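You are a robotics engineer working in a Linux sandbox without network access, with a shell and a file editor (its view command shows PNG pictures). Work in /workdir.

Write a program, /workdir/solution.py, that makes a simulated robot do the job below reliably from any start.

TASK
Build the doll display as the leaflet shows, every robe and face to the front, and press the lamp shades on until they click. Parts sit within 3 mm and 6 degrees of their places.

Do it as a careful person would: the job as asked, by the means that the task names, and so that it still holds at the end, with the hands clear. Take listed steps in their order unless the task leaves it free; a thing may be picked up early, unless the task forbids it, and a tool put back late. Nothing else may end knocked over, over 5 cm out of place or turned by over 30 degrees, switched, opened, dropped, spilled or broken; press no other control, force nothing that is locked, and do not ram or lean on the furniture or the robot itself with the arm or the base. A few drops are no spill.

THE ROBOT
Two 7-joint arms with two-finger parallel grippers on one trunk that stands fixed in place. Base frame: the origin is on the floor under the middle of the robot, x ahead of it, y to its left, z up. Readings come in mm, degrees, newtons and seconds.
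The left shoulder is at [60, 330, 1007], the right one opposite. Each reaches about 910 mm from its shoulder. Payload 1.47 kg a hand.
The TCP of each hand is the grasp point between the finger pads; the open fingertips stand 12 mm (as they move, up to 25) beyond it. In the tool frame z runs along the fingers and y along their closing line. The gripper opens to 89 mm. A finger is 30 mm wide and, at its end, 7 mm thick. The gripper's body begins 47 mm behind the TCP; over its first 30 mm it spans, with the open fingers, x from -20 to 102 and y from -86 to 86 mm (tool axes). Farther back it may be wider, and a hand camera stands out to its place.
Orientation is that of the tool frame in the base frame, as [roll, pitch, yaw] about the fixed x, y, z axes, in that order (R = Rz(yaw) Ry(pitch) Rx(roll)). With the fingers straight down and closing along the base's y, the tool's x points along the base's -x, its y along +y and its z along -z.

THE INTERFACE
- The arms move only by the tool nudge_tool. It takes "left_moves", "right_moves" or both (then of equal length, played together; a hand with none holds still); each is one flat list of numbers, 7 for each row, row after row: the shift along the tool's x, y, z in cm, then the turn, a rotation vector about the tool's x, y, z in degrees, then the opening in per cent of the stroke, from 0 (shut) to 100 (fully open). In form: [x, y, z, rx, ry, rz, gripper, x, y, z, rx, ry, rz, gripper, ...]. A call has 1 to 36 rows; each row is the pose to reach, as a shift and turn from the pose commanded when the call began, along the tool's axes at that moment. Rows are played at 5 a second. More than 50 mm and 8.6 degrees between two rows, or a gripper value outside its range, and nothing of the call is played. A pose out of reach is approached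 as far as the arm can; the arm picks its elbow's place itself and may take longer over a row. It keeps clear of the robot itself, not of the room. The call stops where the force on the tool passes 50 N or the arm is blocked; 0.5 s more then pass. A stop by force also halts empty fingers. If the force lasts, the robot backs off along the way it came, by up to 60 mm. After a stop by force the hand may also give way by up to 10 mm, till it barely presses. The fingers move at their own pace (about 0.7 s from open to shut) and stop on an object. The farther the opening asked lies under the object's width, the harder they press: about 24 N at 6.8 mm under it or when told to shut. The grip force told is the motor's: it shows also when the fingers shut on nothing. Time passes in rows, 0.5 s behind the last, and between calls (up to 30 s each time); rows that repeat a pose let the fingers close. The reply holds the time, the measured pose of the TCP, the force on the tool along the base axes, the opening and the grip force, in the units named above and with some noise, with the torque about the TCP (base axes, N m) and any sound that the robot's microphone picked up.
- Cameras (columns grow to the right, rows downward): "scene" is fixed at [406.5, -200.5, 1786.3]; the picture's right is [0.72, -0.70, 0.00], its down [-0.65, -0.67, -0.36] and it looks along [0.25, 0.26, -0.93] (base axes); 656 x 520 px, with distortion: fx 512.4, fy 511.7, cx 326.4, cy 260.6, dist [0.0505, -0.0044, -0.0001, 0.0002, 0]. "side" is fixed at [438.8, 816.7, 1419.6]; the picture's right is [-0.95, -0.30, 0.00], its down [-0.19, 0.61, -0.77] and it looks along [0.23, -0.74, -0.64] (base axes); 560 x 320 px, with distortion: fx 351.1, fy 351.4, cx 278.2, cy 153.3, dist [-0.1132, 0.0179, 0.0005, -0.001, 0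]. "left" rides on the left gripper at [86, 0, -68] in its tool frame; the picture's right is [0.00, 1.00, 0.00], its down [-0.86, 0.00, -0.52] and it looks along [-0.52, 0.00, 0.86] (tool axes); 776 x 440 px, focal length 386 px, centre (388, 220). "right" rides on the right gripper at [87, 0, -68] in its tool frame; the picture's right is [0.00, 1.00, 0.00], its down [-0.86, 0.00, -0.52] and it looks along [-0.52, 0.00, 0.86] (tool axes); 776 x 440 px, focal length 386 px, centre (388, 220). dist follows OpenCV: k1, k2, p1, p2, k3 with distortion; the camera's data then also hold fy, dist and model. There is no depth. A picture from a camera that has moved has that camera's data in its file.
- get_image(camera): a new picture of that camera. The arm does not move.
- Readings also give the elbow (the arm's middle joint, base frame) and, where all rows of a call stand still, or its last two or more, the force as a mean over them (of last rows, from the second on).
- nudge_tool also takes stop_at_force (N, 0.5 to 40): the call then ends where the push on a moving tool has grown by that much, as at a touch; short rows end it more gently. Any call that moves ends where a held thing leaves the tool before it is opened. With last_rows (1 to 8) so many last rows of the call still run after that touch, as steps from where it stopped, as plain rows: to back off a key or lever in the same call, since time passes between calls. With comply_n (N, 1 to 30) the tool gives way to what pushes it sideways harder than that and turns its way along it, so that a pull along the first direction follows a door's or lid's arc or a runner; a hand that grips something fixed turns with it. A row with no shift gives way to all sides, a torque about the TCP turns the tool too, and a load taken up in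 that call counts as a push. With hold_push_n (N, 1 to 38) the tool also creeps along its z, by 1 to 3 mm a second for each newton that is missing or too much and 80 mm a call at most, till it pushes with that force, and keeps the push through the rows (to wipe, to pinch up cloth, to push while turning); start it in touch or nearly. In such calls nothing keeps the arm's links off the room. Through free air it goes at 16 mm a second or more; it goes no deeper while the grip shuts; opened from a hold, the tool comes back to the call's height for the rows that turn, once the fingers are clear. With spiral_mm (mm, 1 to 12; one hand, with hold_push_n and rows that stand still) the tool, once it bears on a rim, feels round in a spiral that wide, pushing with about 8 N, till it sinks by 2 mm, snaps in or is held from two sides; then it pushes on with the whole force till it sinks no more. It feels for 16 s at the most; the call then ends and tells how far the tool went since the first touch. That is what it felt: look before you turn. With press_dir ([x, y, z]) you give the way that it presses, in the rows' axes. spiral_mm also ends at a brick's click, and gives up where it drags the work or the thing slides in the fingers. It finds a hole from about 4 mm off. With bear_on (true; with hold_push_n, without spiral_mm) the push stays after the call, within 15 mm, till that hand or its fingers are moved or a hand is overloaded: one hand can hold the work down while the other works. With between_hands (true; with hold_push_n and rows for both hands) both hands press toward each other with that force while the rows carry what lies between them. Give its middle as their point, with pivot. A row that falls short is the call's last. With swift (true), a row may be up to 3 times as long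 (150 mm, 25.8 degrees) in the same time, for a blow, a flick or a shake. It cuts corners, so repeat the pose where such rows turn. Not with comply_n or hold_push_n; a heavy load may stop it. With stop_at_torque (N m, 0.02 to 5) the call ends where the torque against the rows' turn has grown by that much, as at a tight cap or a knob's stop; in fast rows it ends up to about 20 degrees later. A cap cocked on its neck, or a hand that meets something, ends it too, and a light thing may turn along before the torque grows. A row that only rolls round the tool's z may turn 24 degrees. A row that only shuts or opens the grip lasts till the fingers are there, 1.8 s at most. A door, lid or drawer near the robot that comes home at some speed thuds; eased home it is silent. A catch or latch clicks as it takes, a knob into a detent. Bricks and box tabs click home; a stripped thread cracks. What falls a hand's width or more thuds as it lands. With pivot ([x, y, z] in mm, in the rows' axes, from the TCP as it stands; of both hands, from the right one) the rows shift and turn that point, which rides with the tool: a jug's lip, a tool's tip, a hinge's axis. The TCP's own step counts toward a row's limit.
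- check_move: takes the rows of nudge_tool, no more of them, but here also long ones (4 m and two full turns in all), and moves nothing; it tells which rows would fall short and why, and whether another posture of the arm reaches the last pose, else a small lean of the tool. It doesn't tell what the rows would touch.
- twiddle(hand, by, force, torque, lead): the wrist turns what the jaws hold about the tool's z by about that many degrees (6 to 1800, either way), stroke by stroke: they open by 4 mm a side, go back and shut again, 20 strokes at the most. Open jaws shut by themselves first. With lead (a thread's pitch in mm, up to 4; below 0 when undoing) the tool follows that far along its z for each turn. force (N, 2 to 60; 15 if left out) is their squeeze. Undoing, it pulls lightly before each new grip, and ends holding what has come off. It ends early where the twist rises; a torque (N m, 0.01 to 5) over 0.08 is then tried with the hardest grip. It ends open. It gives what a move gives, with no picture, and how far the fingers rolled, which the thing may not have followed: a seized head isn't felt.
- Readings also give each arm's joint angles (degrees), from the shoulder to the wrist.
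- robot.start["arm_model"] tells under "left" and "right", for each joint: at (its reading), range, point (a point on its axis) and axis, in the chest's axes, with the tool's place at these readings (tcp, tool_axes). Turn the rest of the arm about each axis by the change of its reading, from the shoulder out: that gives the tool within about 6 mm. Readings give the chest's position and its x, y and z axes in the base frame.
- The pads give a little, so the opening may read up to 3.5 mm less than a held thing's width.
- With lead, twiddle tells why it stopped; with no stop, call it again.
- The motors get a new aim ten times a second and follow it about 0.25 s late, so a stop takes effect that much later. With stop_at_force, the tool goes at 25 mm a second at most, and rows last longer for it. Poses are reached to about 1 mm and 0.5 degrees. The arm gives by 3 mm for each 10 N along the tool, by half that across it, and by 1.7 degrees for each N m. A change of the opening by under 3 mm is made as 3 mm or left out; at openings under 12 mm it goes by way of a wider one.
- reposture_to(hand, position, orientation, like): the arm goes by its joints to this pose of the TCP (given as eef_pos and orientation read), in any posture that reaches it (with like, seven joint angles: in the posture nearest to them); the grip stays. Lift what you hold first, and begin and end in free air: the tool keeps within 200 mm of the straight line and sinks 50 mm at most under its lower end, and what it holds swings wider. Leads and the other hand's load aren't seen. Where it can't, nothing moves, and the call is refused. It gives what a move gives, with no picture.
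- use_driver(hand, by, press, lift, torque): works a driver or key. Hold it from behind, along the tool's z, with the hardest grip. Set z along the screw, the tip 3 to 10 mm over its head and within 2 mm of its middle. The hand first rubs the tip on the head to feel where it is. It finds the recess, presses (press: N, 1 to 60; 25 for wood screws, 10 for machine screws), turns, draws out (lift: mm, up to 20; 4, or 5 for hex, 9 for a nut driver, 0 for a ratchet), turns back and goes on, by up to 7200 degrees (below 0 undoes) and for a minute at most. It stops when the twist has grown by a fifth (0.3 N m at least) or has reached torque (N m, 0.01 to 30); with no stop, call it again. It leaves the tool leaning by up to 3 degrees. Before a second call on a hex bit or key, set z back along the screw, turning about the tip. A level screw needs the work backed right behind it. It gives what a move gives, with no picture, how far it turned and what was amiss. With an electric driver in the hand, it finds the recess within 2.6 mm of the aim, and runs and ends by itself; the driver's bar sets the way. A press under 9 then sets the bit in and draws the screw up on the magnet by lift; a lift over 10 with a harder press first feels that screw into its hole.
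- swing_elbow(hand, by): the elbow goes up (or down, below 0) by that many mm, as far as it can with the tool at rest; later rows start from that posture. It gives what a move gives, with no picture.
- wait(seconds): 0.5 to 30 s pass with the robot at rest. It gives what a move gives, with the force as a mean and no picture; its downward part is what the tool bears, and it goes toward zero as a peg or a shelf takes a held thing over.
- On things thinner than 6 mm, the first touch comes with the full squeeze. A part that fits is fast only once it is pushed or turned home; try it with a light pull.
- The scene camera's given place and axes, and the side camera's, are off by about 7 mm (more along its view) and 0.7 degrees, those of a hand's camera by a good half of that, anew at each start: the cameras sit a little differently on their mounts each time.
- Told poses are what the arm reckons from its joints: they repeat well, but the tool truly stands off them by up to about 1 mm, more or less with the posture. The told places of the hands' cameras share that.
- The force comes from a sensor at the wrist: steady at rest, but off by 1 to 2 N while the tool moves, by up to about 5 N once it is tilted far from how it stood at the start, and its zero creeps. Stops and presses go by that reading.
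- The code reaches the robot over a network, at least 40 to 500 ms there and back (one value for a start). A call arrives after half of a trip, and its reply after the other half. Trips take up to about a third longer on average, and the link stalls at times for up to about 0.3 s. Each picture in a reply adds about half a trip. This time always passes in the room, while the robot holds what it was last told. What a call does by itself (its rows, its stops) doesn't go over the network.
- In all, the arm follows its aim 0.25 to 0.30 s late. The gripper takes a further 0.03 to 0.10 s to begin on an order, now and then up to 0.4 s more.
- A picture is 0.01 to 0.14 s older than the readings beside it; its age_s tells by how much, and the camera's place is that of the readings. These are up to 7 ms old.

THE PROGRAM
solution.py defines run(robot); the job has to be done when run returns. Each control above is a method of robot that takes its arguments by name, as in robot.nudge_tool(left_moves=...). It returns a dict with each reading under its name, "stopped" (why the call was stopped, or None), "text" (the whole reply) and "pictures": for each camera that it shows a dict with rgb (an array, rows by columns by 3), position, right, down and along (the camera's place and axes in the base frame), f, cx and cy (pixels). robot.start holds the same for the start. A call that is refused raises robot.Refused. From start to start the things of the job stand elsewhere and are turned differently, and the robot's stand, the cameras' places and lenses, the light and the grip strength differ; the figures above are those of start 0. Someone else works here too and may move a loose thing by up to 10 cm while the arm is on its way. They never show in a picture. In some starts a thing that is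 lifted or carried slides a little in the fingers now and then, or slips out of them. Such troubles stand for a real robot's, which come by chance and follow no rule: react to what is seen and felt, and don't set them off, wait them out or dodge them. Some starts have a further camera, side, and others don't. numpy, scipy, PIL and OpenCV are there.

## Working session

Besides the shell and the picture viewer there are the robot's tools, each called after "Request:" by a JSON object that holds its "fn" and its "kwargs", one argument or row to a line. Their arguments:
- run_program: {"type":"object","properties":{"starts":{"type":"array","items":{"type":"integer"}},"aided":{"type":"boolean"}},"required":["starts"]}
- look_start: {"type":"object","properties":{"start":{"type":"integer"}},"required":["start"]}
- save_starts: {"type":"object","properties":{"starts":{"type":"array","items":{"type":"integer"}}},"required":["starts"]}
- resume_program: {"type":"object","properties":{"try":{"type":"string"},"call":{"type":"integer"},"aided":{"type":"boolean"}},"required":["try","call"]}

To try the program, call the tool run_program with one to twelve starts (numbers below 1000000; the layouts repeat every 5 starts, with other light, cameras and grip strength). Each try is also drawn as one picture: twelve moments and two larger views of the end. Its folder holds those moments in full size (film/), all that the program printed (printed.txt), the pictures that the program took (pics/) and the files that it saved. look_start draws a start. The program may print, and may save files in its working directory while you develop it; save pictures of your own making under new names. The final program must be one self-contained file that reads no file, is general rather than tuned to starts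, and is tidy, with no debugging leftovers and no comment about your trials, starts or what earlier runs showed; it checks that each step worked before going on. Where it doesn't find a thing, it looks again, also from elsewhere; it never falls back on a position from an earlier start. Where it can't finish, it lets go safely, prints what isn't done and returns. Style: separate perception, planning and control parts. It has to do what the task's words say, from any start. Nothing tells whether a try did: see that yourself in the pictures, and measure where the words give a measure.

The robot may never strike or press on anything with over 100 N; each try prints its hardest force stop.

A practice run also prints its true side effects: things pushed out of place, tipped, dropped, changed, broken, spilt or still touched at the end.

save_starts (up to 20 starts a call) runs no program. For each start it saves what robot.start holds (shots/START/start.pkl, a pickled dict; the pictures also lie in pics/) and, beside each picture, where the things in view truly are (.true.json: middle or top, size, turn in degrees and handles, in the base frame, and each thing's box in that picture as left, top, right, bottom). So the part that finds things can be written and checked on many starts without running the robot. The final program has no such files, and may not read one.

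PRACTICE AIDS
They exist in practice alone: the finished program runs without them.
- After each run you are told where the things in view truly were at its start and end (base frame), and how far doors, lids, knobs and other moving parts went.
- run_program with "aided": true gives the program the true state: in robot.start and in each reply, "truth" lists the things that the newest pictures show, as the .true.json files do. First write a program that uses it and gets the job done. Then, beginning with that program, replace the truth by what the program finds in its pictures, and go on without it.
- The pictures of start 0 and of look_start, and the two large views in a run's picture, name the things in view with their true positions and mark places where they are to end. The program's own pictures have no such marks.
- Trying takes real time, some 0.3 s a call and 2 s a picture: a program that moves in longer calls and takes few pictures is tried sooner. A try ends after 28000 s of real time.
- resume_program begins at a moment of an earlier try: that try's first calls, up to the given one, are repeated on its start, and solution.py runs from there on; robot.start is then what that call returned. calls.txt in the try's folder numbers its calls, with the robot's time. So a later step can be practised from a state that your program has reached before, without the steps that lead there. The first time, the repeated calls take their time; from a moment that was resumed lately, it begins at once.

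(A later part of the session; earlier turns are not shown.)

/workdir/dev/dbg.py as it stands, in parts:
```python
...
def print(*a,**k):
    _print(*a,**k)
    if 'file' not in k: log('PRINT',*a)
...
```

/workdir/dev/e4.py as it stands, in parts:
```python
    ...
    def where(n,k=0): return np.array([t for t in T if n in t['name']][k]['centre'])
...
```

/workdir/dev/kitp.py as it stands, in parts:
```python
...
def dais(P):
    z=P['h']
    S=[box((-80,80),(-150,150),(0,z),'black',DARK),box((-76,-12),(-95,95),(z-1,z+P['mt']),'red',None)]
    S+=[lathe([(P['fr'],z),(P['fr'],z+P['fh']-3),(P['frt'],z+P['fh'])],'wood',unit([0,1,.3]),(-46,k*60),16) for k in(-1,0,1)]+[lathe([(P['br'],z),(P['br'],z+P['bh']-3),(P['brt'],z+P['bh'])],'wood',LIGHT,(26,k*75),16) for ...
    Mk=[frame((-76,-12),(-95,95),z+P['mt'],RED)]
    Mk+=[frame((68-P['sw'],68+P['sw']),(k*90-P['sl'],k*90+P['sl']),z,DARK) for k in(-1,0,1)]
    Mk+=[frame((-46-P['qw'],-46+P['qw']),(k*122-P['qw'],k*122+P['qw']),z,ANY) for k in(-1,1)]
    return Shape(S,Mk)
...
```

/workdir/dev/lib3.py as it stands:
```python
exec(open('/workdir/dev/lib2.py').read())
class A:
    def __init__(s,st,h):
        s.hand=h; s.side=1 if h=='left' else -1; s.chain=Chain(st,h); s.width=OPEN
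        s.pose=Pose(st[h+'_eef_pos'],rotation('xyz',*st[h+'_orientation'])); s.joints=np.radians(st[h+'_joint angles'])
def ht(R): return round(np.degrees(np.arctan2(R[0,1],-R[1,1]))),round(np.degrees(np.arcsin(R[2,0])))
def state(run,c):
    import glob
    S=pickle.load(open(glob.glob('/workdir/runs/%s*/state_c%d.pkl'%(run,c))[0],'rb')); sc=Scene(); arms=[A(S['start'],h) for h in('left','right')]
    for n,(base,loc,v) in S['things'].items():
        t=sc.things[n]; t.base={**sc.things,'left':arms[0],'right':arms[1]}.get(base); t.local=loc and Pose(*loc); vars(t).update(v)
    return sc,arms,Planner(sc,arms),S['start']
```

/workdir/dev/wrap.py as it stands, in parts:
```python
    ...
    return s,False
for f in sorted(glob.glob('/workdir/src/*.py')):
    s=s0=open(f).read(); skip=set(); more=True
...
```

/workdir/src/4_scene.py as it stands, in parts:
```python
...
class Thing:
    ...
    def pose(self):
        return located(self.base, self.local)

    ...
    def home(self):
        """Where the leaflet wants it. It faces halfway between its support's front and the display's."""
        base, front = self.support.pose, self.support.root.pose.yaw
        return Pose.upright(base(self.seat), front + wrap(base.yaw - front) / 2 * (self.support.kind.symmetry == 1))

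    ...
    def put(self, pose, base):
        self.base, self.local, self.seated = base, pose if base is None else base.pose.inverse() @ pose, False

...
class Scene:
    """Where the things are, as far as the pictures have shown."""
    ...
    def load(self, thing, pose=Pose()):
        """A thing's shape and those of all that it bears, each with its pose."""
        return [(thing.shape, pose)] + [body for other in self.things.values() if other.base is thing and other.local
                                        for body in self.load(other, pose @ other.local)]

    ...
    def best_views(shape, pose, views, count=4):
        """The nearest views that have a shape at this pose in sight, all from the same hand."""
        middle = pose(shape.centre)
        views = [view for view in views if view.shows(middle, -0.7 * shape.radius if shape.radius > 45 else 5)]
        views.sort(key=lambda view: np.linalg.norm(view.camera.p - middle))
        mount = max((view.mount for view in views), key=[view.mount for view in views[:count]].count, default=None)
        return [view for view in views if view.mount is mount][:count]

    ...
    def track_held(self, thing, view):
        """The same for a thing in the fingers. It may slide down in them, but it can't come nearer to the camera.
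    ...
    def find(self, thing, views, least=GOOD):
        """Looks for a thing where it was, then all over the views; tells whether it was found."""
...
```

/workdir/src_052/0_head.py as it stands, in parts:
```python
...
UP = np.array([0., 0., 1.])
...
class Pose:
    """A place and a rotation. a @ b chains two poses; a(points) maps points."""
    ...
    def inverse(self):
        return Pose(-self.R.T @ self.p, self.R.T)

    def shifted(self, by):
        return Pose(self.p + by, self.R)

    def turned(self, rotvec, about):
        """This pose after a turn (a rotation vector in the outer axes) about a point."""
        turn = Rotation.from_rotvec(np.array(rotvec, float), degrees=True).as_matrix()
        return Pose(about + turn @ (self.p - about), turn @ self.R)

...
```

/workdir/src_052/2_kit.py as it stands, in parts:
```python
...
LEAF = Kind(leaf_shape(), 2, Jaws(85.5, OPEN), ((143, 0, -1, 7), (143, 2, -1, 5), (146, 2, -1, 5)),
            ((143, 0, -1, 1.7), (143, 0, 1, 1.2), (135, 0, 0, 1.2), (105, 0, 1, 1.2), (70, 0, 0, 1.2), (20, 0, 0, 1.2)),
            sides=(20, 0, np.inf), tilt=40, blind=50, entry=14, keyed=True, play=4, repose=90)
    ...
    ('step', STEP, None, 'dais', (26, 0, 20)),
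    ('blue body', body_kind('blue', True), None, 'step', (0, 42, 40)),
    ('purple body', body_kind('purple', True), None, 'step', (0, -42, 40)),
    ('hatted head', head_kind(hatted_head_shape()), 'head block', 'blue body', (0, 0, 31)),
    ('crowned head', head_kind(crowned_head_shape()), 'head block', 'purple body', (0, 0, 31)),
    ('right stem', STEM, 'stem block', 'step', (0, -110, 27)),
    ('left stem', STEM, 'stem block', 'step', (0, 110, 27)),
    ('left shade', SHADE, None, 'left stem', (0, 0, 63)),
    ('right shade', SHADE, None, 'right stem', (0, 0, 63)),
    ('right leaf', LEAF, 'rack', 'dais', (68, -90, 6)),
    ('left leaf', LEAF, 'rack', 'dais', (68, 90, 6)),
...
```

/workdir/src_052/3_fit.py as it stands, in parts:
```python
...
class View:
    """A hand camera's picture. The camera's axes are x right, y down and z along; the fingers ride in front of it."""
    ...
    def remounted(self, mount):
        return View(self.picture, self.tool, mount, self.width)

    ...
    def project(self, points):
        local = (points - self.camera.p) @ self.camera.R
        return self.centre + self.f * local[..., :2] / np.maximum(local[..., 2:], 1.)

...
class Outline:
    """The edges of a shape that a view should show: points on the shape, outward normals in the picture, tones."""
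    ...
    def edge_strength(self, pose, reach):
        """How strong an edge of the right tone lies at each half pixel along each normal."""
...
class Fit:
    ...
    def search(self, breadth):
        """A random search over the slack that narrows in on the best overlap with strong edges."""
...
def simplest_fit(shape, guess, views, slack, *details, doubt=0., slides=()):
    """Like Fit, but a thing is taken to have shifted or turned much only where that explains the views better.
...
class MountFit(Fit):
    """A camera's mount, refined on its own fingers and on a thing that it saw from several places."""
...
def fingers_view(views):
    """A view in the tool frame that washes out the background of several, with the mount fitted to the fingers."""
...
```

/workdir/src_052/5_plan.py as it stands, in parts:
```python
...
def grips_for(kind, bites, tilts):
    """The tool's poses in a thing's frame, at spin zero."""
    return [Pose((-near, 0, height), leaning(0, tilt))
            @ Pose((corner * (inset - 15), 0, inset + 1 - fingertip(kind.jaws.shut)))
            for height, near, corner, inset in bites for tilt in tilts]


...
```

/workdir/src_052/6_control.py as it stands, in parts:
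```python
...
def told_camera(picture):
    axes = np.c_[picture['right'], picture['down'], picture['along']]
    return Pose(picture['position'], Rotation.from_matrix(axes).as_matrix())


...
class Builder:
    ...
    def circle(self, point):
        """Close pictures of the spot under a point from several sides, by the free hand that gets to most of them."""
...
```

```bash
cd /workdir; tail -12 dev/u7.py; cat > dev/v1.py <<'E'
import sys, json, glob, os, pickle, time
from PIL import Image
for f in sorted(glob.glob('/workdir/src/*.py')): exec(open(f).read())
np.set_printoptions(precision=1,suppress=True,linewidth=200)
RUN=sys.argv[1]
def pic(n,hand='left'):
    j=json.load(open(f'/workdir/runs/{RUN}/pics/{n:03d}_{hand}.json')); j['rgb']=np.array(Image.open(f'/workdir/runs/{RUN}/pics/{n:03d}_{hand}.png').convert('RGB')); return j
nums=sorted(int(os.path.basename(f).split('_')[0]) for f in glob.glob(f'/workdir/runs/{RUN}/pics/*_left.json'))
c0=told_camera(pic(0))
told=Pose((86,0,-68),c0.R.T@np.diag([-1,1,-1])).p, np.diag([-1,1,-1])@c0.R
mount=Pose(told[0],told[1])
def view(n,width,m=None):
    p=pic(n); return View(p,told_camera(p)@mount.inverse(),m or mount,width)
cache=f'/tmp/{RUN}.pkl'
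sc=Scene()
if not os.path.exists(cache):
    views=[view(n,88.8) for n in nums[1:7]]
    hv=fingers_view(views); views=[v.remounted(hv.camera) for v in views]
    print(sc.find(sc.dais,views,Scene.ROUGH))
    fit=MountFit(hv,sc.dais.shape,sc.dais.pose,sc.best_views(sc.dais.shape,sc.dais.pose,views,6))
    print(fit.score,fit.mount.p,fit.pose.p,fit.pose.yaw)
    pickle.dump((fit.mount.p,fit.mount.R,fit.pose.p,fit.pose.R),open(cache,'wb'))
a=pickle.load(open(cache,'rb')); M=Pose(a[0],a[1]); sc.dais.put(Pose(a[2],a[3]),None)
E
cat > dev/v2.py <<'E'
exec(open('/workdir/dev/v1.py').read())
leaf=sc.things['right leaf']
for n in ('step','blue body','purple body','hatted head','crowned head','right stem','left stem','right shade','left shade'):
    t=sc.things[n]; t.base=t.support; t.put(t.home,t.support)
class A: pass
arm=A(); v=view(353,85,M); arm.pose=v.tool
start=leaf.home.shifted(20*UP); 
g=LEAF and grips_for(LEAF,LEAF.bites[:1],[55])[0]
print('home',leaf.home.p,leaf.home.yaw,'nominal',(v.tool@g.inverse()).p)
for n in [n for n in nums if 342<=n<=630]:
    v=view(n,85,M); arm.pose=v.tool; out=[]
    for doubt in (1,0.15,0):
        leaf.base=arm; leaf.local=g.inverse()
        pivot = leaf.pose.inverse()(v.tool.p + 8 * v.tool.R[:, 2]) * UP
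        fit=simplest_fit(leaf.shape,leaf.pose,[v],[3,.5,3,1,1.5,1],(),v.tool.R,pivot,doubt=doubt,slides=(4,8,12))
        out.append('%.2f lean %5.2f foot %s'%(fit.score,np.degrees(fit.pose.R[0,2]),leaf.home.inverse()(fit.pose.p)))
    print(n,' | '.join(out),flush=True)
E
OMP_NUM_THREADS=1 timeout 250 python3 dev/v2.py 052_start121
```

```text
            for j in range(200):
                a=rng.uniform(0,7); P=t.pose.shifted(rng.uniform(40,100)*np.array([np.cos(a),np.sin(a),0])); pts=P(np.r_[t.shape.points,t.shape.spots[0]]); pts[:,2]=TABLE+8
                if pts[:,0].min()>495 and pts[:,0].max()<915 and all(o.shape.distance(o.pose.inverse()(pts)).min()>10 for o in sc.things.values() if o.known and o.base is None and o is not t):
                    t.put(P,None); t.seated=True; lay[t.name]=np.r_[P.p[:2],P.yaw].astype(int); break
        while not t.done and n<4 and os.environ.get('ONLY','') in t.name:
            n+=1; B.attempts[t]+=1
            try: B.advance(t)
            except Trouble as e:
                LOG.append(str(e)); B.planner.shun()
        if n>1 or LOG: out.append('%s%s x%d %s%s'%(t.name,lay.get(t.name,lay.get(getattr(t.holder,'name',0))),n,sorted(set(LOG)),'' if t.done else ' FAILED'))
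        if not t.done: t.put(t.home,t.support); t.seated=t.clicked=True
    print(k,'dais',lay['dais'],out,'%ds'%(time.time()-t0),flush=True)
True
0.9588178294573644 [ 84.8   0.7 -63.3] [728.9  49.3 740.5] 2.395973728403362
home [800.6 -37.8 746.5] 2.395973728403362 nominal [799.7 -36.7 767. ]
342 0.90 lean -0.33 foot [-78.2 302.7  21.8] | 0.90 lean -0.33 foot [-78.2 302.7  21.8] | 0.94 lean  0.07 foot [-79.3 303.9  23.3]
348 0.93 lean  0.04 foot [-40.3   1.5 151.6] | 0.93 lean  0.04 foot [-40.3   1.5 151.6] | 0.93 lean  0.04 foot [-40.3   1.5 151.6]
353 0.88 lean -0.08 foot [ 0.4  1.2 20.6] | 0.88 lean -0.08 foot [ 0.4  1.2 20.6] | 0.88 lean -0.08 foot [ 0.4  1.2 20.6]
359 0.92 lean -0.11 foot [-39.4   1.7 151.2] | 0.92 lean -0.11 foot [-39.4   1.7 151.2] | 0.92 lean -0.11 foot [-39.4   1.7 151.2]
363 0.93 lean  0.06 foot [ 0.3  1.5 20.7] | 0.93 lean  0.06 foot [ 0.3  1.5 20.7] | 0.93 lean  0.06 foot [ 0.3  1.5 20.7]
370 0.87 lean  0.03 foot [-39.    2.4 152. ] | 0.87 lean  0.03 foot [-39.    2.4 152. ] | 0.87 lean  0.03 foot [-39.    2.4 152. ]
374 0.94 lean  0.12 foot [-0.   1.8 24.9] | 0.94 lean  0.12 foot [-0.   1.8 24.9] | 0.94 lean  0.12 foot [-0.   1.8 24.9]
380 0.89 lean  0.27 foot [-41.6   2.  151.8] | 0.89 lean  0.27 foot [-41.6   2.  151.8] | 0.89 lean  0.27 foot [-41.6   2.  151.8]
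385 0.91 lean  0.14 foot [-0.3  1.1 20.6] | 0.91 lean  0.14 foot [-0.3  1.1 20.6] | 0.91 lean  0.14 foot [-0.3  1.1 20.6]
391 0.93 lean  0.15 foot [-40.8   1.3 151.7] | 0.93 lean  0.15 foot [-40.8   1.3 151.7] | 0.93 lean  0.15 foot [-40.8   1.3 151.7]
395 0.89 lean  0.27 foot [-1.   0.9 21. ] | 0.89 lean  0.27 foot [-1.   0.9 21. ] | 0.89 lean  0.27 foot [-1.   0.9 21. ]
401 0.92 lean  0.27 foot [-42.    1.1 151.3] | 0.92 lean  0.27 foot [-42.    1.1 151.3] | 0.92 lean  0.27 foot [-42.    1.1 151.3]
406 0.91 lean  0.04 foot [-0.5  1.6 20.8] | 0.91 lean  0.04 foot [-0.5  1.6 20.8] | 0.91 lean  0.04 foot [-0.5  1.6 20.8]
412 0.90 lean  0.42 foot [-40.9   1.7 151.4] | 0.90 lean  0.42 foot [-40.9   1.7 151.4] | 0.90 lean  0.42 foot [-40.9   1.7 151.4]
416 0.91 lean  0.00 foot [ 0.2  2.  21.5] | 0.91 lean  0.00 foot [ 0.2  2.  21.5] | 0.91 lean  0.00 foot [ 0.2  2.  21.5]
423 0.91 lean  0.34 foot [-40.5   0.8 152.6] | 0.91 lean  0.34 foot [-40.5   0.8 152.6] | 0.91 lean  0.34 foot [-40.5   0.8 152.6]
427 0.89 lean  0.30 foot [-1.5  1.7 20.7] | 0.89 lean  0.30 foot [-1.5  1.7 20.7] | 0.89 lean  0.30 foot [-1.5  1.7 20.7]
433 0.94 lean  0.66 foot [-41.8   2.4 151.6] | 0.94 lean  0.66 foot [-41.8   2.4 151.6] | 0.94 lean  0.66 foot [-41.8   2.4 151.6]
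437 0.89 lean  0.33 foot [-1.6  1.8 20.9] | 0.89 lean  0.33 foot [-1.6  1.8 20.9] | 0.89 lean  0.33 foot [-1.6  1.8 20.9]
444 0.90 lean  0.34 foot [-41.9   2.6 151.8] | 0.90 lean  0.34 foot [-41.9   2.6 151.8] | 0.90 lean  0.34 foot [-41.9   2.6 151.8]
448 0.91 lean  0.11 foot [-0.8  1.9 23. ] | 0.91 lean  0.11 foot [-0.8  1.9 23. ] | 0.91 lean  0.11 foot [-0.8  1.9 23. ]
454 0.90 lean  0.35 foot [-40.4   1.2 153. ] | 0.90 lean  0.35 foot [-40.4   1.2 153. ] | 0.90 lean  0.35 foot [-40.4   1.2 153. ]
458 0.87 lean  0.35 foot [-0.5  0.6 22.2] | 0.87 lean  0.35 foot [-0.5  0.6 22.2] | 0.87 lean  0.35 foot [-0.5  0.6 22.2]
465 0.91 lean  0.24 foot [-41.3   0.9 151.2] | 0.91 lean  0.24 foot [-41.3   0.9 151.2] | 0.91 lean  0.24 foot [-41.3   0.9 151.2]
469 0.86 lean  0.22 foot [-0.5  1.4 21. ] | 0.86 lean  0.22 foot [-0.5  1.4 21. ] | 0.86 lean  0.22 foot [-0.5  1.4 21. ]
504 0.83 lean 32.97 foot [-418.4  457.1  208.4] | 0.83 lean 32.97 foot [-418.4  457.1  208.4] | 0.83 lean 32.97 foot [-418.4  457.1  208.4]
510 0.89 lean  0.14 foot [-40.1  -0.2 152.5] | 0.89 lean  0.14 foot [-40.1  -0.2 152.5] | 0.89 lean  0.14 foot [-40.1  -0.2 152.5]
515 0.87 lean  0.12 foot [ 0.7  0.2 20.2] | 0.87 lean  0.12 foot [ 0.7  0.2 20.2] | 0.87 lean  0.12 foot [ 0.7  0.2 20.2]
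521 0.90 lean  0.94 foot [-42.4  -0.1 151. ] | 0.90 lean  0.94 foot [-42.4  -0.1 151. ] | 0.90 lean  0.94 foot [-42.4  -0.1 151. ]
525 0.90 lean  0.25 foot [-0.1 -0.2 24.6] | 0.90 lean  0.25 foot [-0.1 -0.2 24.6] | 0.90 lean  0.25 foot [-0.1 -0.2 24.6]
531 0.95 lean  0.36 foot [-40.2  -0.1 154.8] | 0.95 lean  0.36 foot [-40.2  -0.1 154.8] | 0.95 lean  0.36 foot [-40.2  -0.1 154.8]
535 0.88 lean  0.40 foot [-1.  -0.6 21.6] | 0.88 lean  0.40 foot [-1.  -0.6 21.6] | 0.88 lean  0.40 foot [-1.  -0.6 21.6]
542 0.95 lean  0.30 foot [-40.4   0.2 152.2] | 0.95 lean  0.30 foot [-40.4   0.2 152.2] | 0.95 lean  0.30 foot [-40.4   0.2 152.2]
546 0.93 lean -0.03 foot [ 0.5 -0.3 22.4] | 0.93 lean -0.03 foot [ 0.5 -0.3 22.4] | 0.93 lean -0.03 foot [ 0.5 -0.3 22.4]
552 0.89 lean  0.15 foot [-39.8  -0.1 152.7] | 0.89 lean  0.15 foot [-39.8  -0.1 152.7] | 0.89 lean  0.15 foot [-39.8  -0.1 152.7]
556 0.91 lean -0.18 foot [ 0.2  0.1 20.5] | 0.91 lean -0.18 foot [ 0.2  0.1 20.5] | 0.91 lean -0.18 foot [ 0.2  0.1 20.5]
562 0.87 lean  0.59 foot [-41.4   0.3 152.5] | 0.87 lean  0.59 foot [-41.4   0.3 152.5] | 0.87 lean  0.59 foot [-41.4   0.3 152.5]
567 0.87 lean  0.59 foot [-1.6 -0.5 21.2] | 0.87 lean  0.59 foot [-1.6 -0.5 21.2] | 0.87 lean  0.59 foot [-1.6 -0.5 21.2]
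573 0.86 lean  0.06 foot [-40.9  -0.7 151.9] | 0.86 lean  0.06 foot [-40.9  -0.7 151.9] | 0.88 lean  0.04 foot [-40.8  -0.4 152. ]
577 0.89 lean  0.38 foot [ 0.  -0.9 20.9] | 0.89 lean  0.38 foot [ 0.  -0.9 20.9] | 0.89 lean  0.38 foot [ 0.  -0.9 20.9]
583 0.90 lean  0.33 foot [-39.9  -1.1 152.7] | 0.90 lean  0.33 foot [-39.9  -1.1 152.7] | 0.91 lean  2.43 foot [-46.3  -0.6 151.9]
587 0.90 lean  0.24 foot [ 0.1 -3.1 21.7] | 0.90 lean  0.24 foot [ 0.1 -3.1 21.7] | 0.90 lean  0.24 foot [ 0.1 -3.1 21.7]
594 0.92 lean  0.01 foot [-40.5  -1.3 152.7] | 0.92 lean  0.01 foot [-40.5  -1.3 152.7] | 0.92 lean  0.01 foot [-40.5  -1.3 152.7]
598 0.90 lean  0.23 foot [-0.1 -2.3 21.8] | 0.90 lean  0.23 foot [-0.1 -2.3 21.8] | 0.90 lean  0.23 foot [-0.1 -2.3 21.8]
604 0.95 lean  0.24 foot [-41.3  -1.7 153.2] | 0.95 lean  0.24 foot [-41.3  -1.7 153.2] | 0.95 lean  0.24 foot [-41.3  -1.7 153.2]
608 0.91 lean  0.38 foot [-1.8 -2.1 20.8] | 0.91 lean  0.38 foot [-1.8 -2.1 20.8] | 0.91 lean  0.38 foot [-1.8 -2.1 20.8]
614 0.95 lean  0.31 foot [-40.1  -1.3 153.1] | 0.95 lean  0.31 foot [-40.1  -1.3 153.1] | 0.95 lean  0.31 foot [-40.1  -1.3 153.1]
619 0.92 lean  0.29 foot [-1.  -1.7 21.5] | 0.92 lean  0.29 foot [-1.  -1.7 21.5] | 0.92 lean  0.29 foot [-1.  -1.7 21.5]
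625 0.94 lean  0.79 foot [-41.9  -1.9 152. ] | 0.94 lean  0.79 foot [-41.9  -1.9 152. ] | 0.94 lean  0.79 foot [-41.9  -1.9 152. ]
629 0.90 lean  0.29 foot [-0.6 -2.  21. ] | 0.90 lean  0.29 foot [-0.6 -2.  21. ] | 0.90 lean  0.29 foot [-0.6 -2.  21. ]
```

```bash
cd /workdir; cat > dev/v3.py <<'E'
exec(open('/workdir/dev/v1.py').read())
leaf=sc.things['right leaf']
rows=[]
for n in map(int,sys.argv[2:]):
    v=view(n,85,M); im=np.clip(v.rgb*1.8,0,255).astype(np.uint8)
    x0,y0,S=190,350,4
    big=cv2.resize(im[y0:y0+65,x0:x0+380],None,fx=S,fy=S,interpolation=cv2.INTER_CUBIC)
    for y in (-133.2,-46.8,46.8):
        for x in (64.9,71.1):
            p=(v.project(sc.dais.pose(np.array([x,y,19.6])))+0.5-(x0,y0))*S
            cv2.circle(big,tuple(int(k) for k in p),3,(0,255,255),-1)
    cv2.putText(big,str(n),(5,20),0,0.7,(0,255,0),2)
    rows.append(big)
Image.fromarray(np.concatenate(rows)).save('/tmp/m.png')
E
OMP_NUM_THREADS=1 python3 dev/v3.py 052_start121 348 353 363 385 406 469
```

```text
(no output)
```

View /tmp/m.png

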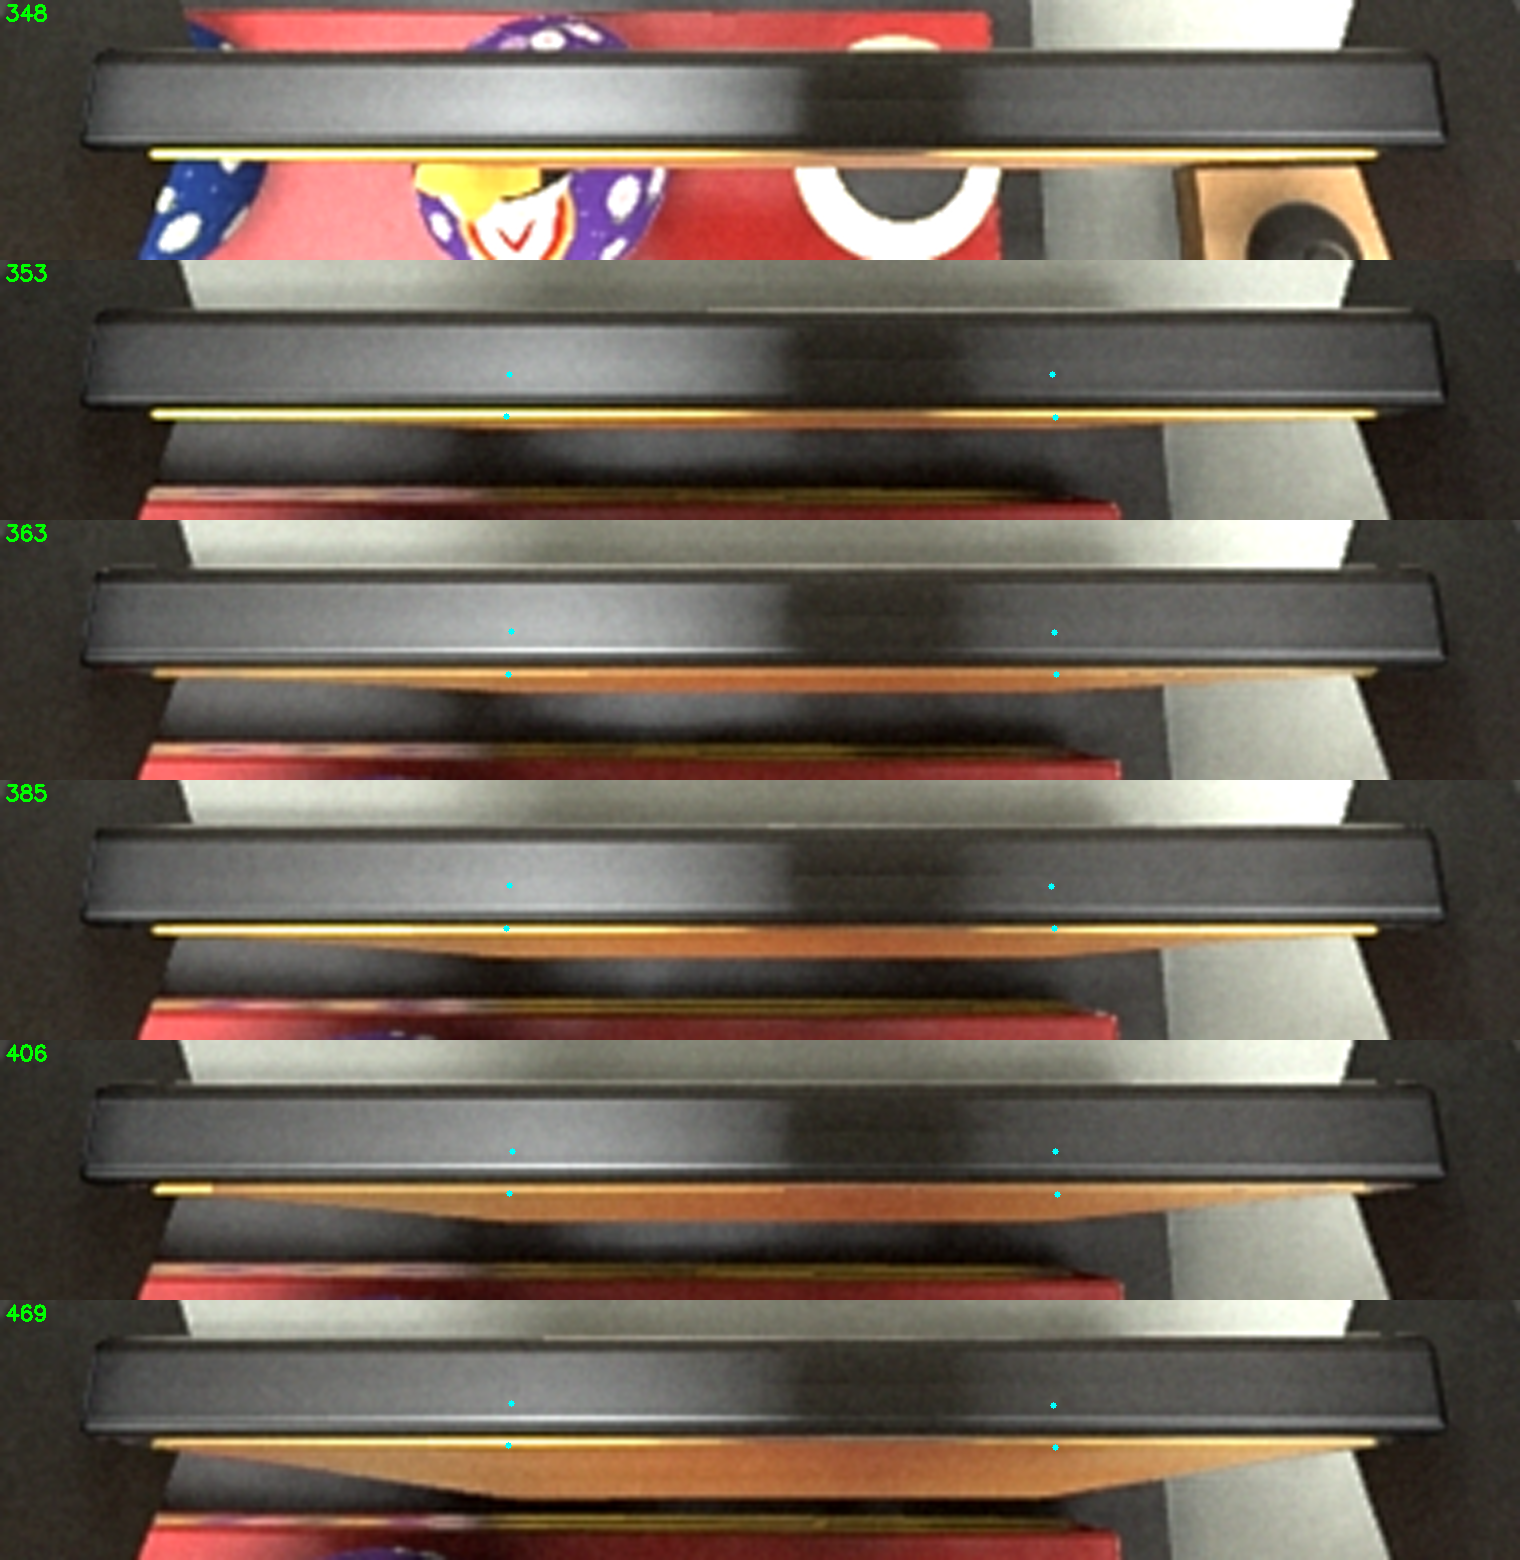

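```bash
cd /workdir; cat > dev/v4.py <<'E'
exec(open('/workdir/dev/v1.py').read())
leaf=sc.things['right leaf']
class A: pass
arm=A()
def emerit(shape,pose,view,half=2):
    o=Outline(shape,pose,view,(),2.)
    if not len(o.points): return 0
    s=o.edge_strength(pose,2)[:,half:-half].max(1)
    return np.sum(s/(s+15)-0.4)
g=grips_for(LEAF,LEAF.bites[:1],[55])[0]
for n in [n for n in nums if 342<=n<=790 and not 630<n<669]:
    v=view(n,85,M); arm.pose=v.tool; out=[]
    leaf.base=arm; leaf.local=g.inverse()
    sc.track_held(leaf,v)
    pivot=leaf.pose(leaf.pose.inverse()(v.tool.p + 8 * v.tool.R[:, 2]) * UP)
    t0=time.time()
    an=np.arange(-8,8.1,0.25); poses=[leaf.pose.turned(a*v.tool.R[:,1],pivot) for a in an]
    for half in (2,3):
        m=np.array([emerit(leaf.shape,p,v,half) for p in poses]); k=m.argmax()
        second=np.where(np.abs(an-an[k])>1,m,-99).argmax()
        out.append('best %5.2f (%3.0f) zero %3.0f second %5.2f (%3.0f) lean %5.2f foot %s'%(an[k],m[k],m[32],an[second],m[second],np.degrees(poses[k].R[0,2]),leaf.home.inverse()(poses[k].p)[:1]))
    print(n,' | '.join(out),'%.1fs'%(time.time()-t0),flush=True)
E
OMP_NUM_THREADS=1 timeout 250 python3 dev/v4.py 052_start121
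```

```text
342 best  0.25 (235) zero 217 second  1.50 (219) lean -0.34 foot [-78.2] | best  0.25 (226) zero 209 second  1.50 (188) lean -0.34 foot [-78.2] 0.3s
348 best  0.25 (200) zero 193 second  1.50 (189) lean -0.21 foot [-39.6] | best  0.25 (192) zero 187 second  1.50 (176) lean -0.21 foot [-39.6] 0.3s
353 best  3.50 (210) zero 193 second -1.50 (206) lean -3.57 foot [9.4] | best  0.00 (184) zero 184 second  3.50 (174) lean -0.08 foot [0.4] 0.3s
359 best -1.50 (225) zero 205 second  3.75 (218) lean  1.39 foot [-43.3] | best  0.00 (199) zero 199 second  5.75 (191) lean -0.11 foot [-39.4] 0.3s
363 best -1.50 (228) zero 195 second  3.75 (197) lean  1.56 foot [-3.6] | best -1.50 (191) zero 188 second  0.00 (188) lean  1.56 foot [-3.6] 0.3s
370 best -1.50 (247) zero 223 second  3.75 (235) lean  1.53 foot [-42.9] | best -1.50 (225) zero 216 second  0.00 (216) lean  1.53 foot [-42.9] 0.3s
374 best -1.75 (256) zero 212 second  3.25 (217) lean  1.87 foot [-4.5] | best -1.75 (245) zero 200 second  3.50 (210) lean  1.87 foot [-4.5] 0.3s
380 best -7.25 (191) zero 177 second  0.25 (190) lean  7.49 foot [-60.3] | best  0.25 (182) zero 168 second -7.25 (175) lean  0.02 foot [-41.] 0.3s
385 best -1.50 (246) zero 195 second  3.75 (200) lean  1.64 foot [-4.2] | best -1.50 (218) zero 188 second  0.00 (188) lean  1.64 foot [-4.2] 0.3s
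391 best -1.75 (238) zero 215 second  3.75 (221) lean  1.90 foot [-45.3] | best  0.00 (205) zero 205 second -1.75 (202) lean  0.15 foot [-40.8] 0.3s
395 best  0.25 (183) zero 166 second  1.50 (166) lean  0.02 foot [-0.3] | best  0.25 (174) zero 161 second -1.25 (153) lean  0.02 foot [-0.3] 0.3s
401 best -6.75 (212) zero 165 second -1.75 (203) lean  7.00 foot [-59.4] | best -7.00 (191) zero 157 second  0.50 (187) lean  7.25 foot [-60.] 0.3s
406 best  0.25 (158) zero 129 second -1.75 (153) lean -0.21 foot [0.2] | best  0.50 (144) zero 120 second -1.50 (128) lean -0.45 foot [0.8] 0.3s
412 best -7.25 (213) zero 162 second  0.25 (194) lean  7.64 foot [-59.6] | best -7.25 (200) zero 153 second  0.25 (185) lean  7.64 foot [-59.6] 0.4s
416 best -2.00 (253) zero 211 second  2.50 (215) lean  2.00 foot [-5.] | best -2.00 (210) zero 205 second  0.00 (205) lean  2.00 foot [-5.] 0.4s
423 best -2.25 (207) zero 166 second -7.25 (187) lean  2.59 foot [-46.3] | best  0.25 (175) zero 158 second -7.50 (172) lean  0.09 foot [-39.8] 0.3s
427 best -2.25 (219) zero 166 second -3.50 (194) lean  2.55 foot [-7.4] | best  0.25 (170) zero 160 second  1.50 (139) lean  0.05 foot [-0.9] 0.3s
433 best -2.25 (221) zero 147 second -6.75 (201) lean  2.91 foot [-47.6] | best -7.00 (186) zero 131 second  0.75 (180) lean  7.64 foot [-59.8] 0.3s
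437 best -2.50 (205) zero 144 second  0.25 (167) lean  2.83 foot [-8.1] | best  0.25 (153) zero 136 second  1.50 (113) lean  0.09 foot [-1.] 0.3s
444 best -2.50 (206) zero 129 second -7.25 (193) lean  2.83 foot [-48.3] | best -7.25 (179) zero 121 second  0.50 (156) lean  7.56 foot [-60.5] 0.3s
448 best -2.75 (234) zero 189 second  0.00 (189) lean  2.85 foot [-7.8] | best  0.00 (183) zero 183 second -2.75 (174) lean  0.11 foot [-0.7] 0.3s
454 best -2.75 (216) zero 204 second  3.75 (209) lean  3.10 foot [-47.5] | best  0.00 (199) zero 199 second  6.25 (182) lean  0.35 foot [-40.4] 0.3s
458 best -2.75 (235) zero 196 second  0.00 (196) lean  3.10 foot [-7.6] | best  0.00 (190) zero 190 second -2.75 (173) lean  0.35 foot [-0.5] 0.3s
465 best -3.00 (243) zero 157 second -7.00 (210) lean  3.24 foot [-49.1] | best -7.25 (188) zero 149 second  0.25 (172) lean  7.47 foot [-60.] 0.3s
469 best -3.00 (212) zero 126 second -4.50 (168) lean  3.22 foot [-8.2] | best  0.25 (133) zero 117 second -4.50 (100) lean -0.02 foot [0.2] 0.3s
504 best -3.00 (204) zero 161 second  2.25 (172) lean 35.38 foot [-424.8] | best -3.00 (181) zero 152 second  0.00 (152) lean 35.38 foot [-424.8] 0.3s
510 best -3.00 (205) zero 204 second  0.00 (204) lean  3.14 foot [-47.8] | best  0.00 (198) zero 198 second  3.75 (176) lean  0.14 foot [-40.1] 0.3s
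515 best -3.00 (215) zero 201 second  0.00 (201) lean  3.11 foot [-7.1] | best  0.00 (195) zero 195 second  1.25 (166) lean  0.12 foot [0.7] 0.3s
521 best -2.75 (233) zero 108 second -6.75 (203) lean  3.69 foot [-49.5] | best -6.75 (186) zero  95 second  0.75 (161) lean  7.67 foot [-59.8] 0.3s
525 best -3.25 (246) zero 197 second  0.00 (197) lean  3.50 foot [-8.4] | best -3.25 (223) zero 180 second  0.00 (180) lean  3.50 foot [-8.4] 0.3s
531 best -3.75 (275) zero 225 second  0.00 (225) lean  4.10 foot [-49.8] | best -3.75 (234) zero 215 second  0.00 (215) lean  4.10 foot [-49.8] 0.3s
535 best -3.25 (222) zero 136 second -4.50 (192) lean  3.65 foot [-9.4] | best  0.25 (145) zero 128 second -4.25 (123) lean  0.15 foot [-0.4] 0.3s
542 best -3.75 (206) zero 205 second  0.00 (205) lean  4.04 foot [-50.1] | best  0.00 (200) zero 200 second  6.25 (172) lean  0.30 foot [-40.4] 0.3s
546 best -3.75 (220) zero 199 second  0.00 (199) lean  3.71 foot [-9.1] | best  0.00 (193) zero 193 second  1.25 (157) lean -0.03 foot [0.6] 0.3s
552 best -4.00 (215) zero 210 second  0.00 (210) lean  4.14 foot [-50.2] | best  0.00 (205) zero 205 second  6.00 (178) lean  0.15 foot [-39.8] 0.3s
556 best -4.00 (247) zero 136 second -5.25 (173) lean  3.81 foot [-10.1] | best -4.75 (186) zero 133 second  0.00 (133) lean  4.56 foot [-12.] 0.3s
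562 best -3.75 (231) zero 125 second -7.00 (193) lean  4.34 foot [-51.] | best -7.00 (172) zero 114 second -3.75 (149) lean  7.57 foot [-59.4] 0.3s
567 best -4.00 (246) zero 116 second  0.25 (136) lean  4.58 foot [-11.9] | best -4.25 (152) zero 108 second  0.25 (124) lean  4.83 foot [-12.5] 0.3s
573 best -4.00 (269) zero 146 second -7.75 (193) lean  4.05 foot [-51.2] | best -4.00 (188) zero 138 second -7.50 (176) lean  4.05 foot [-51.2] 0.3s
577 best -3.75 (224) zero 190 second  0.50 (201) lean  4.12 foot [-9.6] | best  0.50 (191) zero 179 second  4.25 (159) lean -0.12 foot [1.3] 0.3s
583 best  0.00 (196) zero 196 second  2.00 (186) lean  0.33 foot [-39.9] | best  0.00 (191) zero 191 second  1.25 (158) lean  0.33 foot [-39.9] 0.3s
587 best  0.00 (208) zero 208 second  1.75 (198) lean  0.24 foot [0.1] | best  0.00 (202) zero 202 second  1.25 (168) lean  0.24 foot [0.1] 0.3s
594 best  0.00 (214) zero 214 second  2.00 (203) lean  0.01 foot [-40.5] | best  0.00 (209) zero 209 second  6.00 (177) lean  0.01 foot [-40.5] 0.3s
598 best  0.00 (205) zero 205 second  1.50 (194) lean  0.23 foot [-0.1] | best  0.00 (199) zero 199 second  1.25 (164) lean  0.23 foot [-0.1] 0.3s
604 best -3.25 (222) zero 218 second  0.00 (218) lean  3.49 foot [-49.7] | best  0.00 (213) zero 213 second  6.25 (188) lean  0.24 foot [-41.3] 0.3s
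608 best -3.00 (204) zero 117 second -4.50 (159) lean  3.38 foot [-9.5] | best  0.25 (128) zero 108 second -2.75 ( 96) lean  0.13 foot [-1.1] 0.3s
614 best -3.00 (213) zero 207 second  0.00 (207) lean  3.31 foot [-47.8] | best  0.00 (201) zero 201 second  6.00 (183) lean  0.31 foot [-40.1] 0.3s
619 best -3.00 (217) zero 178 second  4.00 (181) lean  3.28 foot [-8.7] | best  0.00 (170) zero 170 second -3.25 (160) lean  0.29 foot [-1.] 0.3s
625 best -2.50 (220) zero  99 second -6.75 (195) lean  3.28 foot [-48.4] | best -7.00 (183) zero  89 second  0.75 (156) lean  7.76 foot [-60.] 0.3s
629 best -3.00 (226) zero 123 second -5.00 (185) lean  3.28 foot [-8.3] | best  0.25 (134) zero 116 second -5.00 (119) lean  0.04 foot [0.1] 0.3s
669 best -2.75 (269) zero 222 second  0.25 (246) lean  0.30 foot [-85.9] | best  0.25 (235) zero 213 second  1.50 (194) lean  0.10 foot [-85.7] 0.3s
673 best  0.25 (249) zero 230 second  1.50 (234) lean -0.38 foot [-82.2] | best  0.25 (238) zero 222 second  1.50 (193) lean -0.38 foot [-82.2] 0.3s
679 best -2.75 (260) zero 216 second  0.25 (243) lean  0.00 foot [-83.5] | best  0.50 (231) zero 208 second  1.75 (178) lean -0.20 foot [-83.4] 0.3s
683 best  0.25 (246) zero 224 second  1.50 (232) lean -0.22 foot [-83.7] | best  0.25 (234) zero 217 second  1.50 (192) lean -0.22 foot [-83.7] 0.3s
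690 best -2.25 (252) zero 159 second  0.75 (235) lean  0.34 foot [-84.8] | best  0.75 (226) zero 146 second  2.00 (177) lean  0.16 foot [-84.6] 0.3s
694 best  0.25 (230) zero 206 second  1.50 (216) lean -0.10 foot [-83.6] | best  0.25 (218) zero 200 second  1.50 (179) lean -0.10 foot [-83.6] 0.3s
700 best -2.75 (272) zero 219 second  0.25 (246) lean  0.11 foot [-84.1] | best  0.50 (234) zero 212 second  1.75 (184) lean -0.09 foot [-83.9] 0.3s
704 best  0.25 (232) zero 208 second  1.50 (217) lean -0.23 foot [-82.7] | best  0.25 (220) zero 202 second  1.50 (182) lean -0.23 foot [-82.7] 0.3s
710 best -2.75 (254) zero 207 second  0.25 (233) lean  0.27 foot [-84.] | best  0.25 (220) zero 200 second  1.50 (180) lean  0.08 foot [-83.8] 0.3s
714 best  0.25 (235) zero 211 second -2.75 (222) lean -0.37 foot [-82.8] | best  0.25 (224) zero 205 second  1.50 (187) lean -0.37 foot [-82.8] 0.3s
720 best -2.75 (266) zero 216 second  0.25 (241) lean -0.01 foot [-84.5] | best  0.25 (230) zero 210 second  1.50 (194) lean -0.20 foot [-84.3] 0.3s
724 best  0.25 (230) zero 206 second -2.75 (217) lean -0.01 foot [-83.8] | best  0.25 (218) zero 200 second  1.50 (183) lean -0.01 foot [-83.8] 0.3s
731 best -2.75 (264) zero 219 second  0.25 (239) lean  0.18 foot [-84.3] | best  0.25 (233) zero 209 second  1.50 (196) lean -0.02 foot [-84.1] 0.3s
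735 best  0.25 (231) zero 212 second -2.75 (219) lean -0.00 foot [-82.8] | best  0.25 (223) zero 203 second  1.50 (191) lean -0.00 foot [-82.8] 0.3s
741 best -2.75 (268) zero 226 second  0.25 (243) lean -0.07 foot [-84.3] | best  0.25 (236) zero 215 second  1.50 (200) lean -0.28 foot [-84.1] 0.3s
745 best  0.25 (233) zero 217 second -2.75 (219) lean -0.27 foot [-83.] | best  0.25 (224) zero 207 second  1.50 (191) lean -0.27 foot [-83.] 0.3s
751 best -2.75 (276) zero 230 second  0.25 (247) lean  0.12 foot [-84.] | best  0.25 (240) zero 221 second  1.50 (202) lean -0.09 foot [-83.8] 0.3s
755 best  0.25 (240) zero 225 second -2.75 (231) lean -0.16 foot [-83.4] | best  0.25 (230) zero 216 second  1.50 (196) lean -0.16 foot [-83.4] 0.3s
761 best -2.75 (281) zero 235 second  0.25 (249) lean  0.03 foot [-84.9] | best  0.25 (239) zero 223 second  1.50 (202) lean -0.16 foot [-84.7] 0.3s
765 best  0.25 (246) zero 240 second  1.50 (234) lean -0.14 foot [-83.3] | best  0.25 (241) zero 235 second  1.50 (216) lean -0.14 foot [-83.3] 0.3s
772 best -3.25 (273) zero 243 second  0.25 (249) lean  0.09 foot [-84.8] | best  0.25 (244) zero 238 second  1.50 (226) lean -0.14 foot [-84.6] 0.3s
776 best  0.25 (250) zero 243 second  1.50 (237) lean -0.15 foot [-83.5] | best  0.25 (245) zero 237 second  1.50 (219) lean -0.15 foot [-83.5] 0.3s
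782 best -3.25 (264) zero 237 second  0.25 (246) lean  0.06 foot [-84.8] | best  0.25 (240) zero 231 second  1.50 (221) lean -0.17 foot [-84.6] 0.3s
786 best  0.25 (246) zero 232 second -2.75 (237) lean -0.18 foot [-83.5] | best  0.25 (235) zero 221 second  1.50 (190) lean -0.18 foot [-83.5] 0.3s
```

```bash
cd /workdir; grep -h -A26 "===== right leaf 1" runs/050_start116/log.txt | cut -c1-230; cat dev/mk.sh; ls runs | tail -32 | tr '\n' ' '
```

```text
[ 887  517 c279] ===== right leaf 1
[ 888  517 c279]   plan right leaf left (-86,52) (2,55) dais [801.1 -38.3 746. ] -177.6 grip [  0.   -0.  152.8] [180. -55. 180.] 
[ 901  529 c286]   look 67 l [709.2 252.3 938.2] (-86,52) w88.4 ag78
[ 901  529 c286]   fit right leaf  [67] OK 0.96/280 d [-0.2  0.3  0. ] [-0.  -0.2 -0. ] at [708.9 260.8 746. ] [ 0.  -3.3 94.2] 
[ 906  534 c289]   look 68 l [709.6 252.  898.5] (-86,52) w88.8 ag81
[ 906  534 c289]   fit right leaf  [68] OK 0.96/373 d [ 0.4  0.2 -0.1] [ 0.  -0.1  0.1] at [709.4 260.9 745.9] [-0.  -3.3 94.2] 
[ 910  538 c291]    fingers 0 w86.0 [710.  251.8 898.8] F [ 1.   0.  -0.5]
[ 915  541 c292]   lifted [ 1.  -0.3 -1.3]
[ 917  541 c293]   look 69 l [709.1 260.4 921.3] (-85,55) w86.0 ag80
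[ 917  541 c293]   fit right leaf held [69] OK 0.94/395 d [ 0.2  0.  -0.2] [ 0.  -0.4  0. ] at [709.6 260.3 768.1] [-0.1 -0.2 94.3] 
[ 932  552 c296]    SWING WITH LOAD
[ 937  555 c299]   look 70 l [ 760.7  -39.9 1050.8] (3,55) w86.0 ag80
[ 937  555 c299]   fit right leaf held [70] OK 0.95/396 d [-0.1 -0.  -0. ] [ 0.  0. -0.] at [761.6 -39.3 897.5] [  -0.1    0.1 -177.6] 
[ 937  555 c299]   fit dais  [70] OK 1.00/93 d [ 0.1 -0.2  0. ] [-0.  0. -0.] at [729.5  48.6 740. ] [-0.   0.   2.4] 
[ 951  564 c303]   look 71 l [800.6 -39.4 919.2] (3,55) w86.0 ag80
[ 951  564 c303]   fit right leaf held [71] OK 0.95/395 d [-0.  -0.   0.3] [ 0. -0. -0.] at [801.4 -38.7 766.2] [  -0.1    0.1 -177.6] 
[ 951  564 c303]   fit dais  [70, 71] OK 0.85/140 d [-0.1 -0.1 -0. ] [-0.  0.  0.] at [729.4  48.5 740. ] [-0.   0.   2.4] 
[ 951  564 c303]   insert right leaf goal [800.6 -39.  899.3] sink 0.0
[ 967  572 c305]    nudge l 26 {'stop_at_force': 6} [800.8 -39.2 899.3] F [ 1.6 -0.8 -0.4]  w86.0 stopped in row 21 (left hand): FORCE; the commanded pose now lies on the row's line, as far along as the tool got
[ 967  572 c305]   inserted, tool-goal [ 0.2 -0.2  0. ] F [ 1.6 -0.8 -0.4]
[ 972  574 c306]    fingers 88.8 w88.8 [800.1 -38.4 899.5] F [ 1.  -0.9 -1. ]
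[ 977  576 c308]   look 72 l [800.1 -38.8 935.8] (3,55) w88.8 ag79
[ 977  576 c308]   fit right leaf  [72] OK 0.95/286 d [-0.7 -0.   0. ] [-0.  -2.5  0. ] at [800.2 -39.2 746. ] [   0.1   -2.7 -177.6] 
[ 977  576 c308]   PLACED right leaf seated True turn 0.1
[ 977  576 c308] ===== right leaf 2
[ 981  579 c311]   look 73 l [792.3 -39.2 957.6] (2,45) w88.8 ag63
[ 981  579 c311]   fit right leaf  [73] OK 1.00/240 d [-0.  0.  0.] [-0.  -0.1 -0. ] at [800.2 -39.2 746. ] [-0.   2.6  2.4] 
#!/bin/bash
# mk.sh [extra python lines] -> dev build ; mk.sh final -> clean build
cd /workdir; python3 - "$@" <<'P'
import sys,glob
s='\n\n\n'.join(open(f).read().strip('\n') for f in sorted(glob.glob('src/[0-9]*.py')))+'\n'
if sys.argv[1:]!=['final']: s+=open('dev/dbg.py').read()+'\n'.join(sys.argv[1:])+'\n'
compile(s,'solution.py','exec'); open('solution.py','w').write(s); print(len(s.split('\n')),'lines')
P
046_start96 047_start100 047_start101 047_start95 047_start97 047_start98 047_start99 048_start102 048_start103 048_start104 048_start105 048_start106 048_start107 049_start108 049_start109 049_start110 049_start111 049_start112 049_start113 050_start113 050_start114 050_start115 050_start116 050_start117 050_start118 051_start113 052_start119 052_start120 052_start121 052_start122 052_start123 052_start124 
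```

```bash
cd /workdir; cat > dev/leafstat.py <<'E'
import glob,re,collections
S=collections.defaultdict(list)
for f in sorted(glob.glob('runs/04[2-9]*/log.txt')+glob.glob('runs/05*/log.txt')):
    run=f.split('/')[1]; cur=None; n=0; tilt=None; sink=None
    for l in open(f):
        m=re.search(r'===== (.*) (\d+)$',l)
        if m: cur=m.group(1); n=0
        if cur and 'leaf' in cur:
            m=re.search(r'look \d+ (\w) .*\((-?\d+),(-?\d+)\)',l)
            if m: tilt=(m.group(1),int(round(int(m.group(3))/5)*5))
            m=re.search(r'insert .* sink (\S+)',l)
            if m: n+=1; sink=float(m.group(1))
            if 'PLACED' in l and n: S[(int(run.split('start')[1])%5,cur,tilt,sink>1)].append(n); n=0
for k in sorted(S): print(k,S[k])
E
python3 dev/leafstat.py
```

```text
(0, 'left leaf', ('l', 40), False) [1, 1, 1, 1]
(0, 'middle leaf', ('l', 50), True) [1, 1, 1, 1]
(0, 'right leaf', ('l', 45), False) [1, 1, 1, 1]
(1, 'left leaf', ('l', 35), False) [1]
(1, 'left leaf', ('l', 40), False) [1, 1, 2, 1, 1]
(1, 'middle leaf', ('l', 45), True) [1]
(1, 'middle leaf', ('l', 50), True) [1, 1, 1]
(1, 'middle leaf', ('l', 80), True) [1]
(1, 'right leaf', ('l', 50), False) [2, 2]
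(1, 'right leaf', ('l', 55), False) [1, 1, 2, 1]
(2, 'left leaf', ('l', 30), True) [1]
(2, 'left leaf', ('l', 40), False) [1, 1, 1, 1, 1, 1]
(2, 'middle leaf', ('l', 35), False) [1]
(2, 'middle leaf', ('l', 45), True) [1, 1]
(2, 'middle leaf', ('l', 50), True) [1, 1, 1, 1]
(2, 'right leaf', ('l', 45), False) [1, 1, 1, 1, 1, 1]
(2, 'right leaf', ('l', 45), True) [1]
(3, 'left leaf', ('l', 40), False) [1, 1, 1, 1, 1, 1, 1]
(3, 'middle leaf', ('l', 45), True) [4, 1]
(3, 'middle leaf', ('l', 50), True) [1, 1, 1]
(3, 'middle leaf', ('l', 55), True) [1]
(3, 'middle leaf', ('l', 60), True) [5]
(3, 'right leaf', ('l', 45), False) [1, 1, 1, 2, 2, 1, 1]
(4, 'left leaf', ('l', 40), False) [1, 1, 1, 1, 1]
(4, 'middle leaf', ('l', 35), False) [1]
(4, 'middle leaf', ('l', 40), True) [1, 1]
(4, 'middle leaf', ('l', 45), True) [1, 1]
(4, 'right leaf', ('l', 50), False) [1]
(4, 'right leaf', ('l', 55), False) [2, 1, 1, 1]
```

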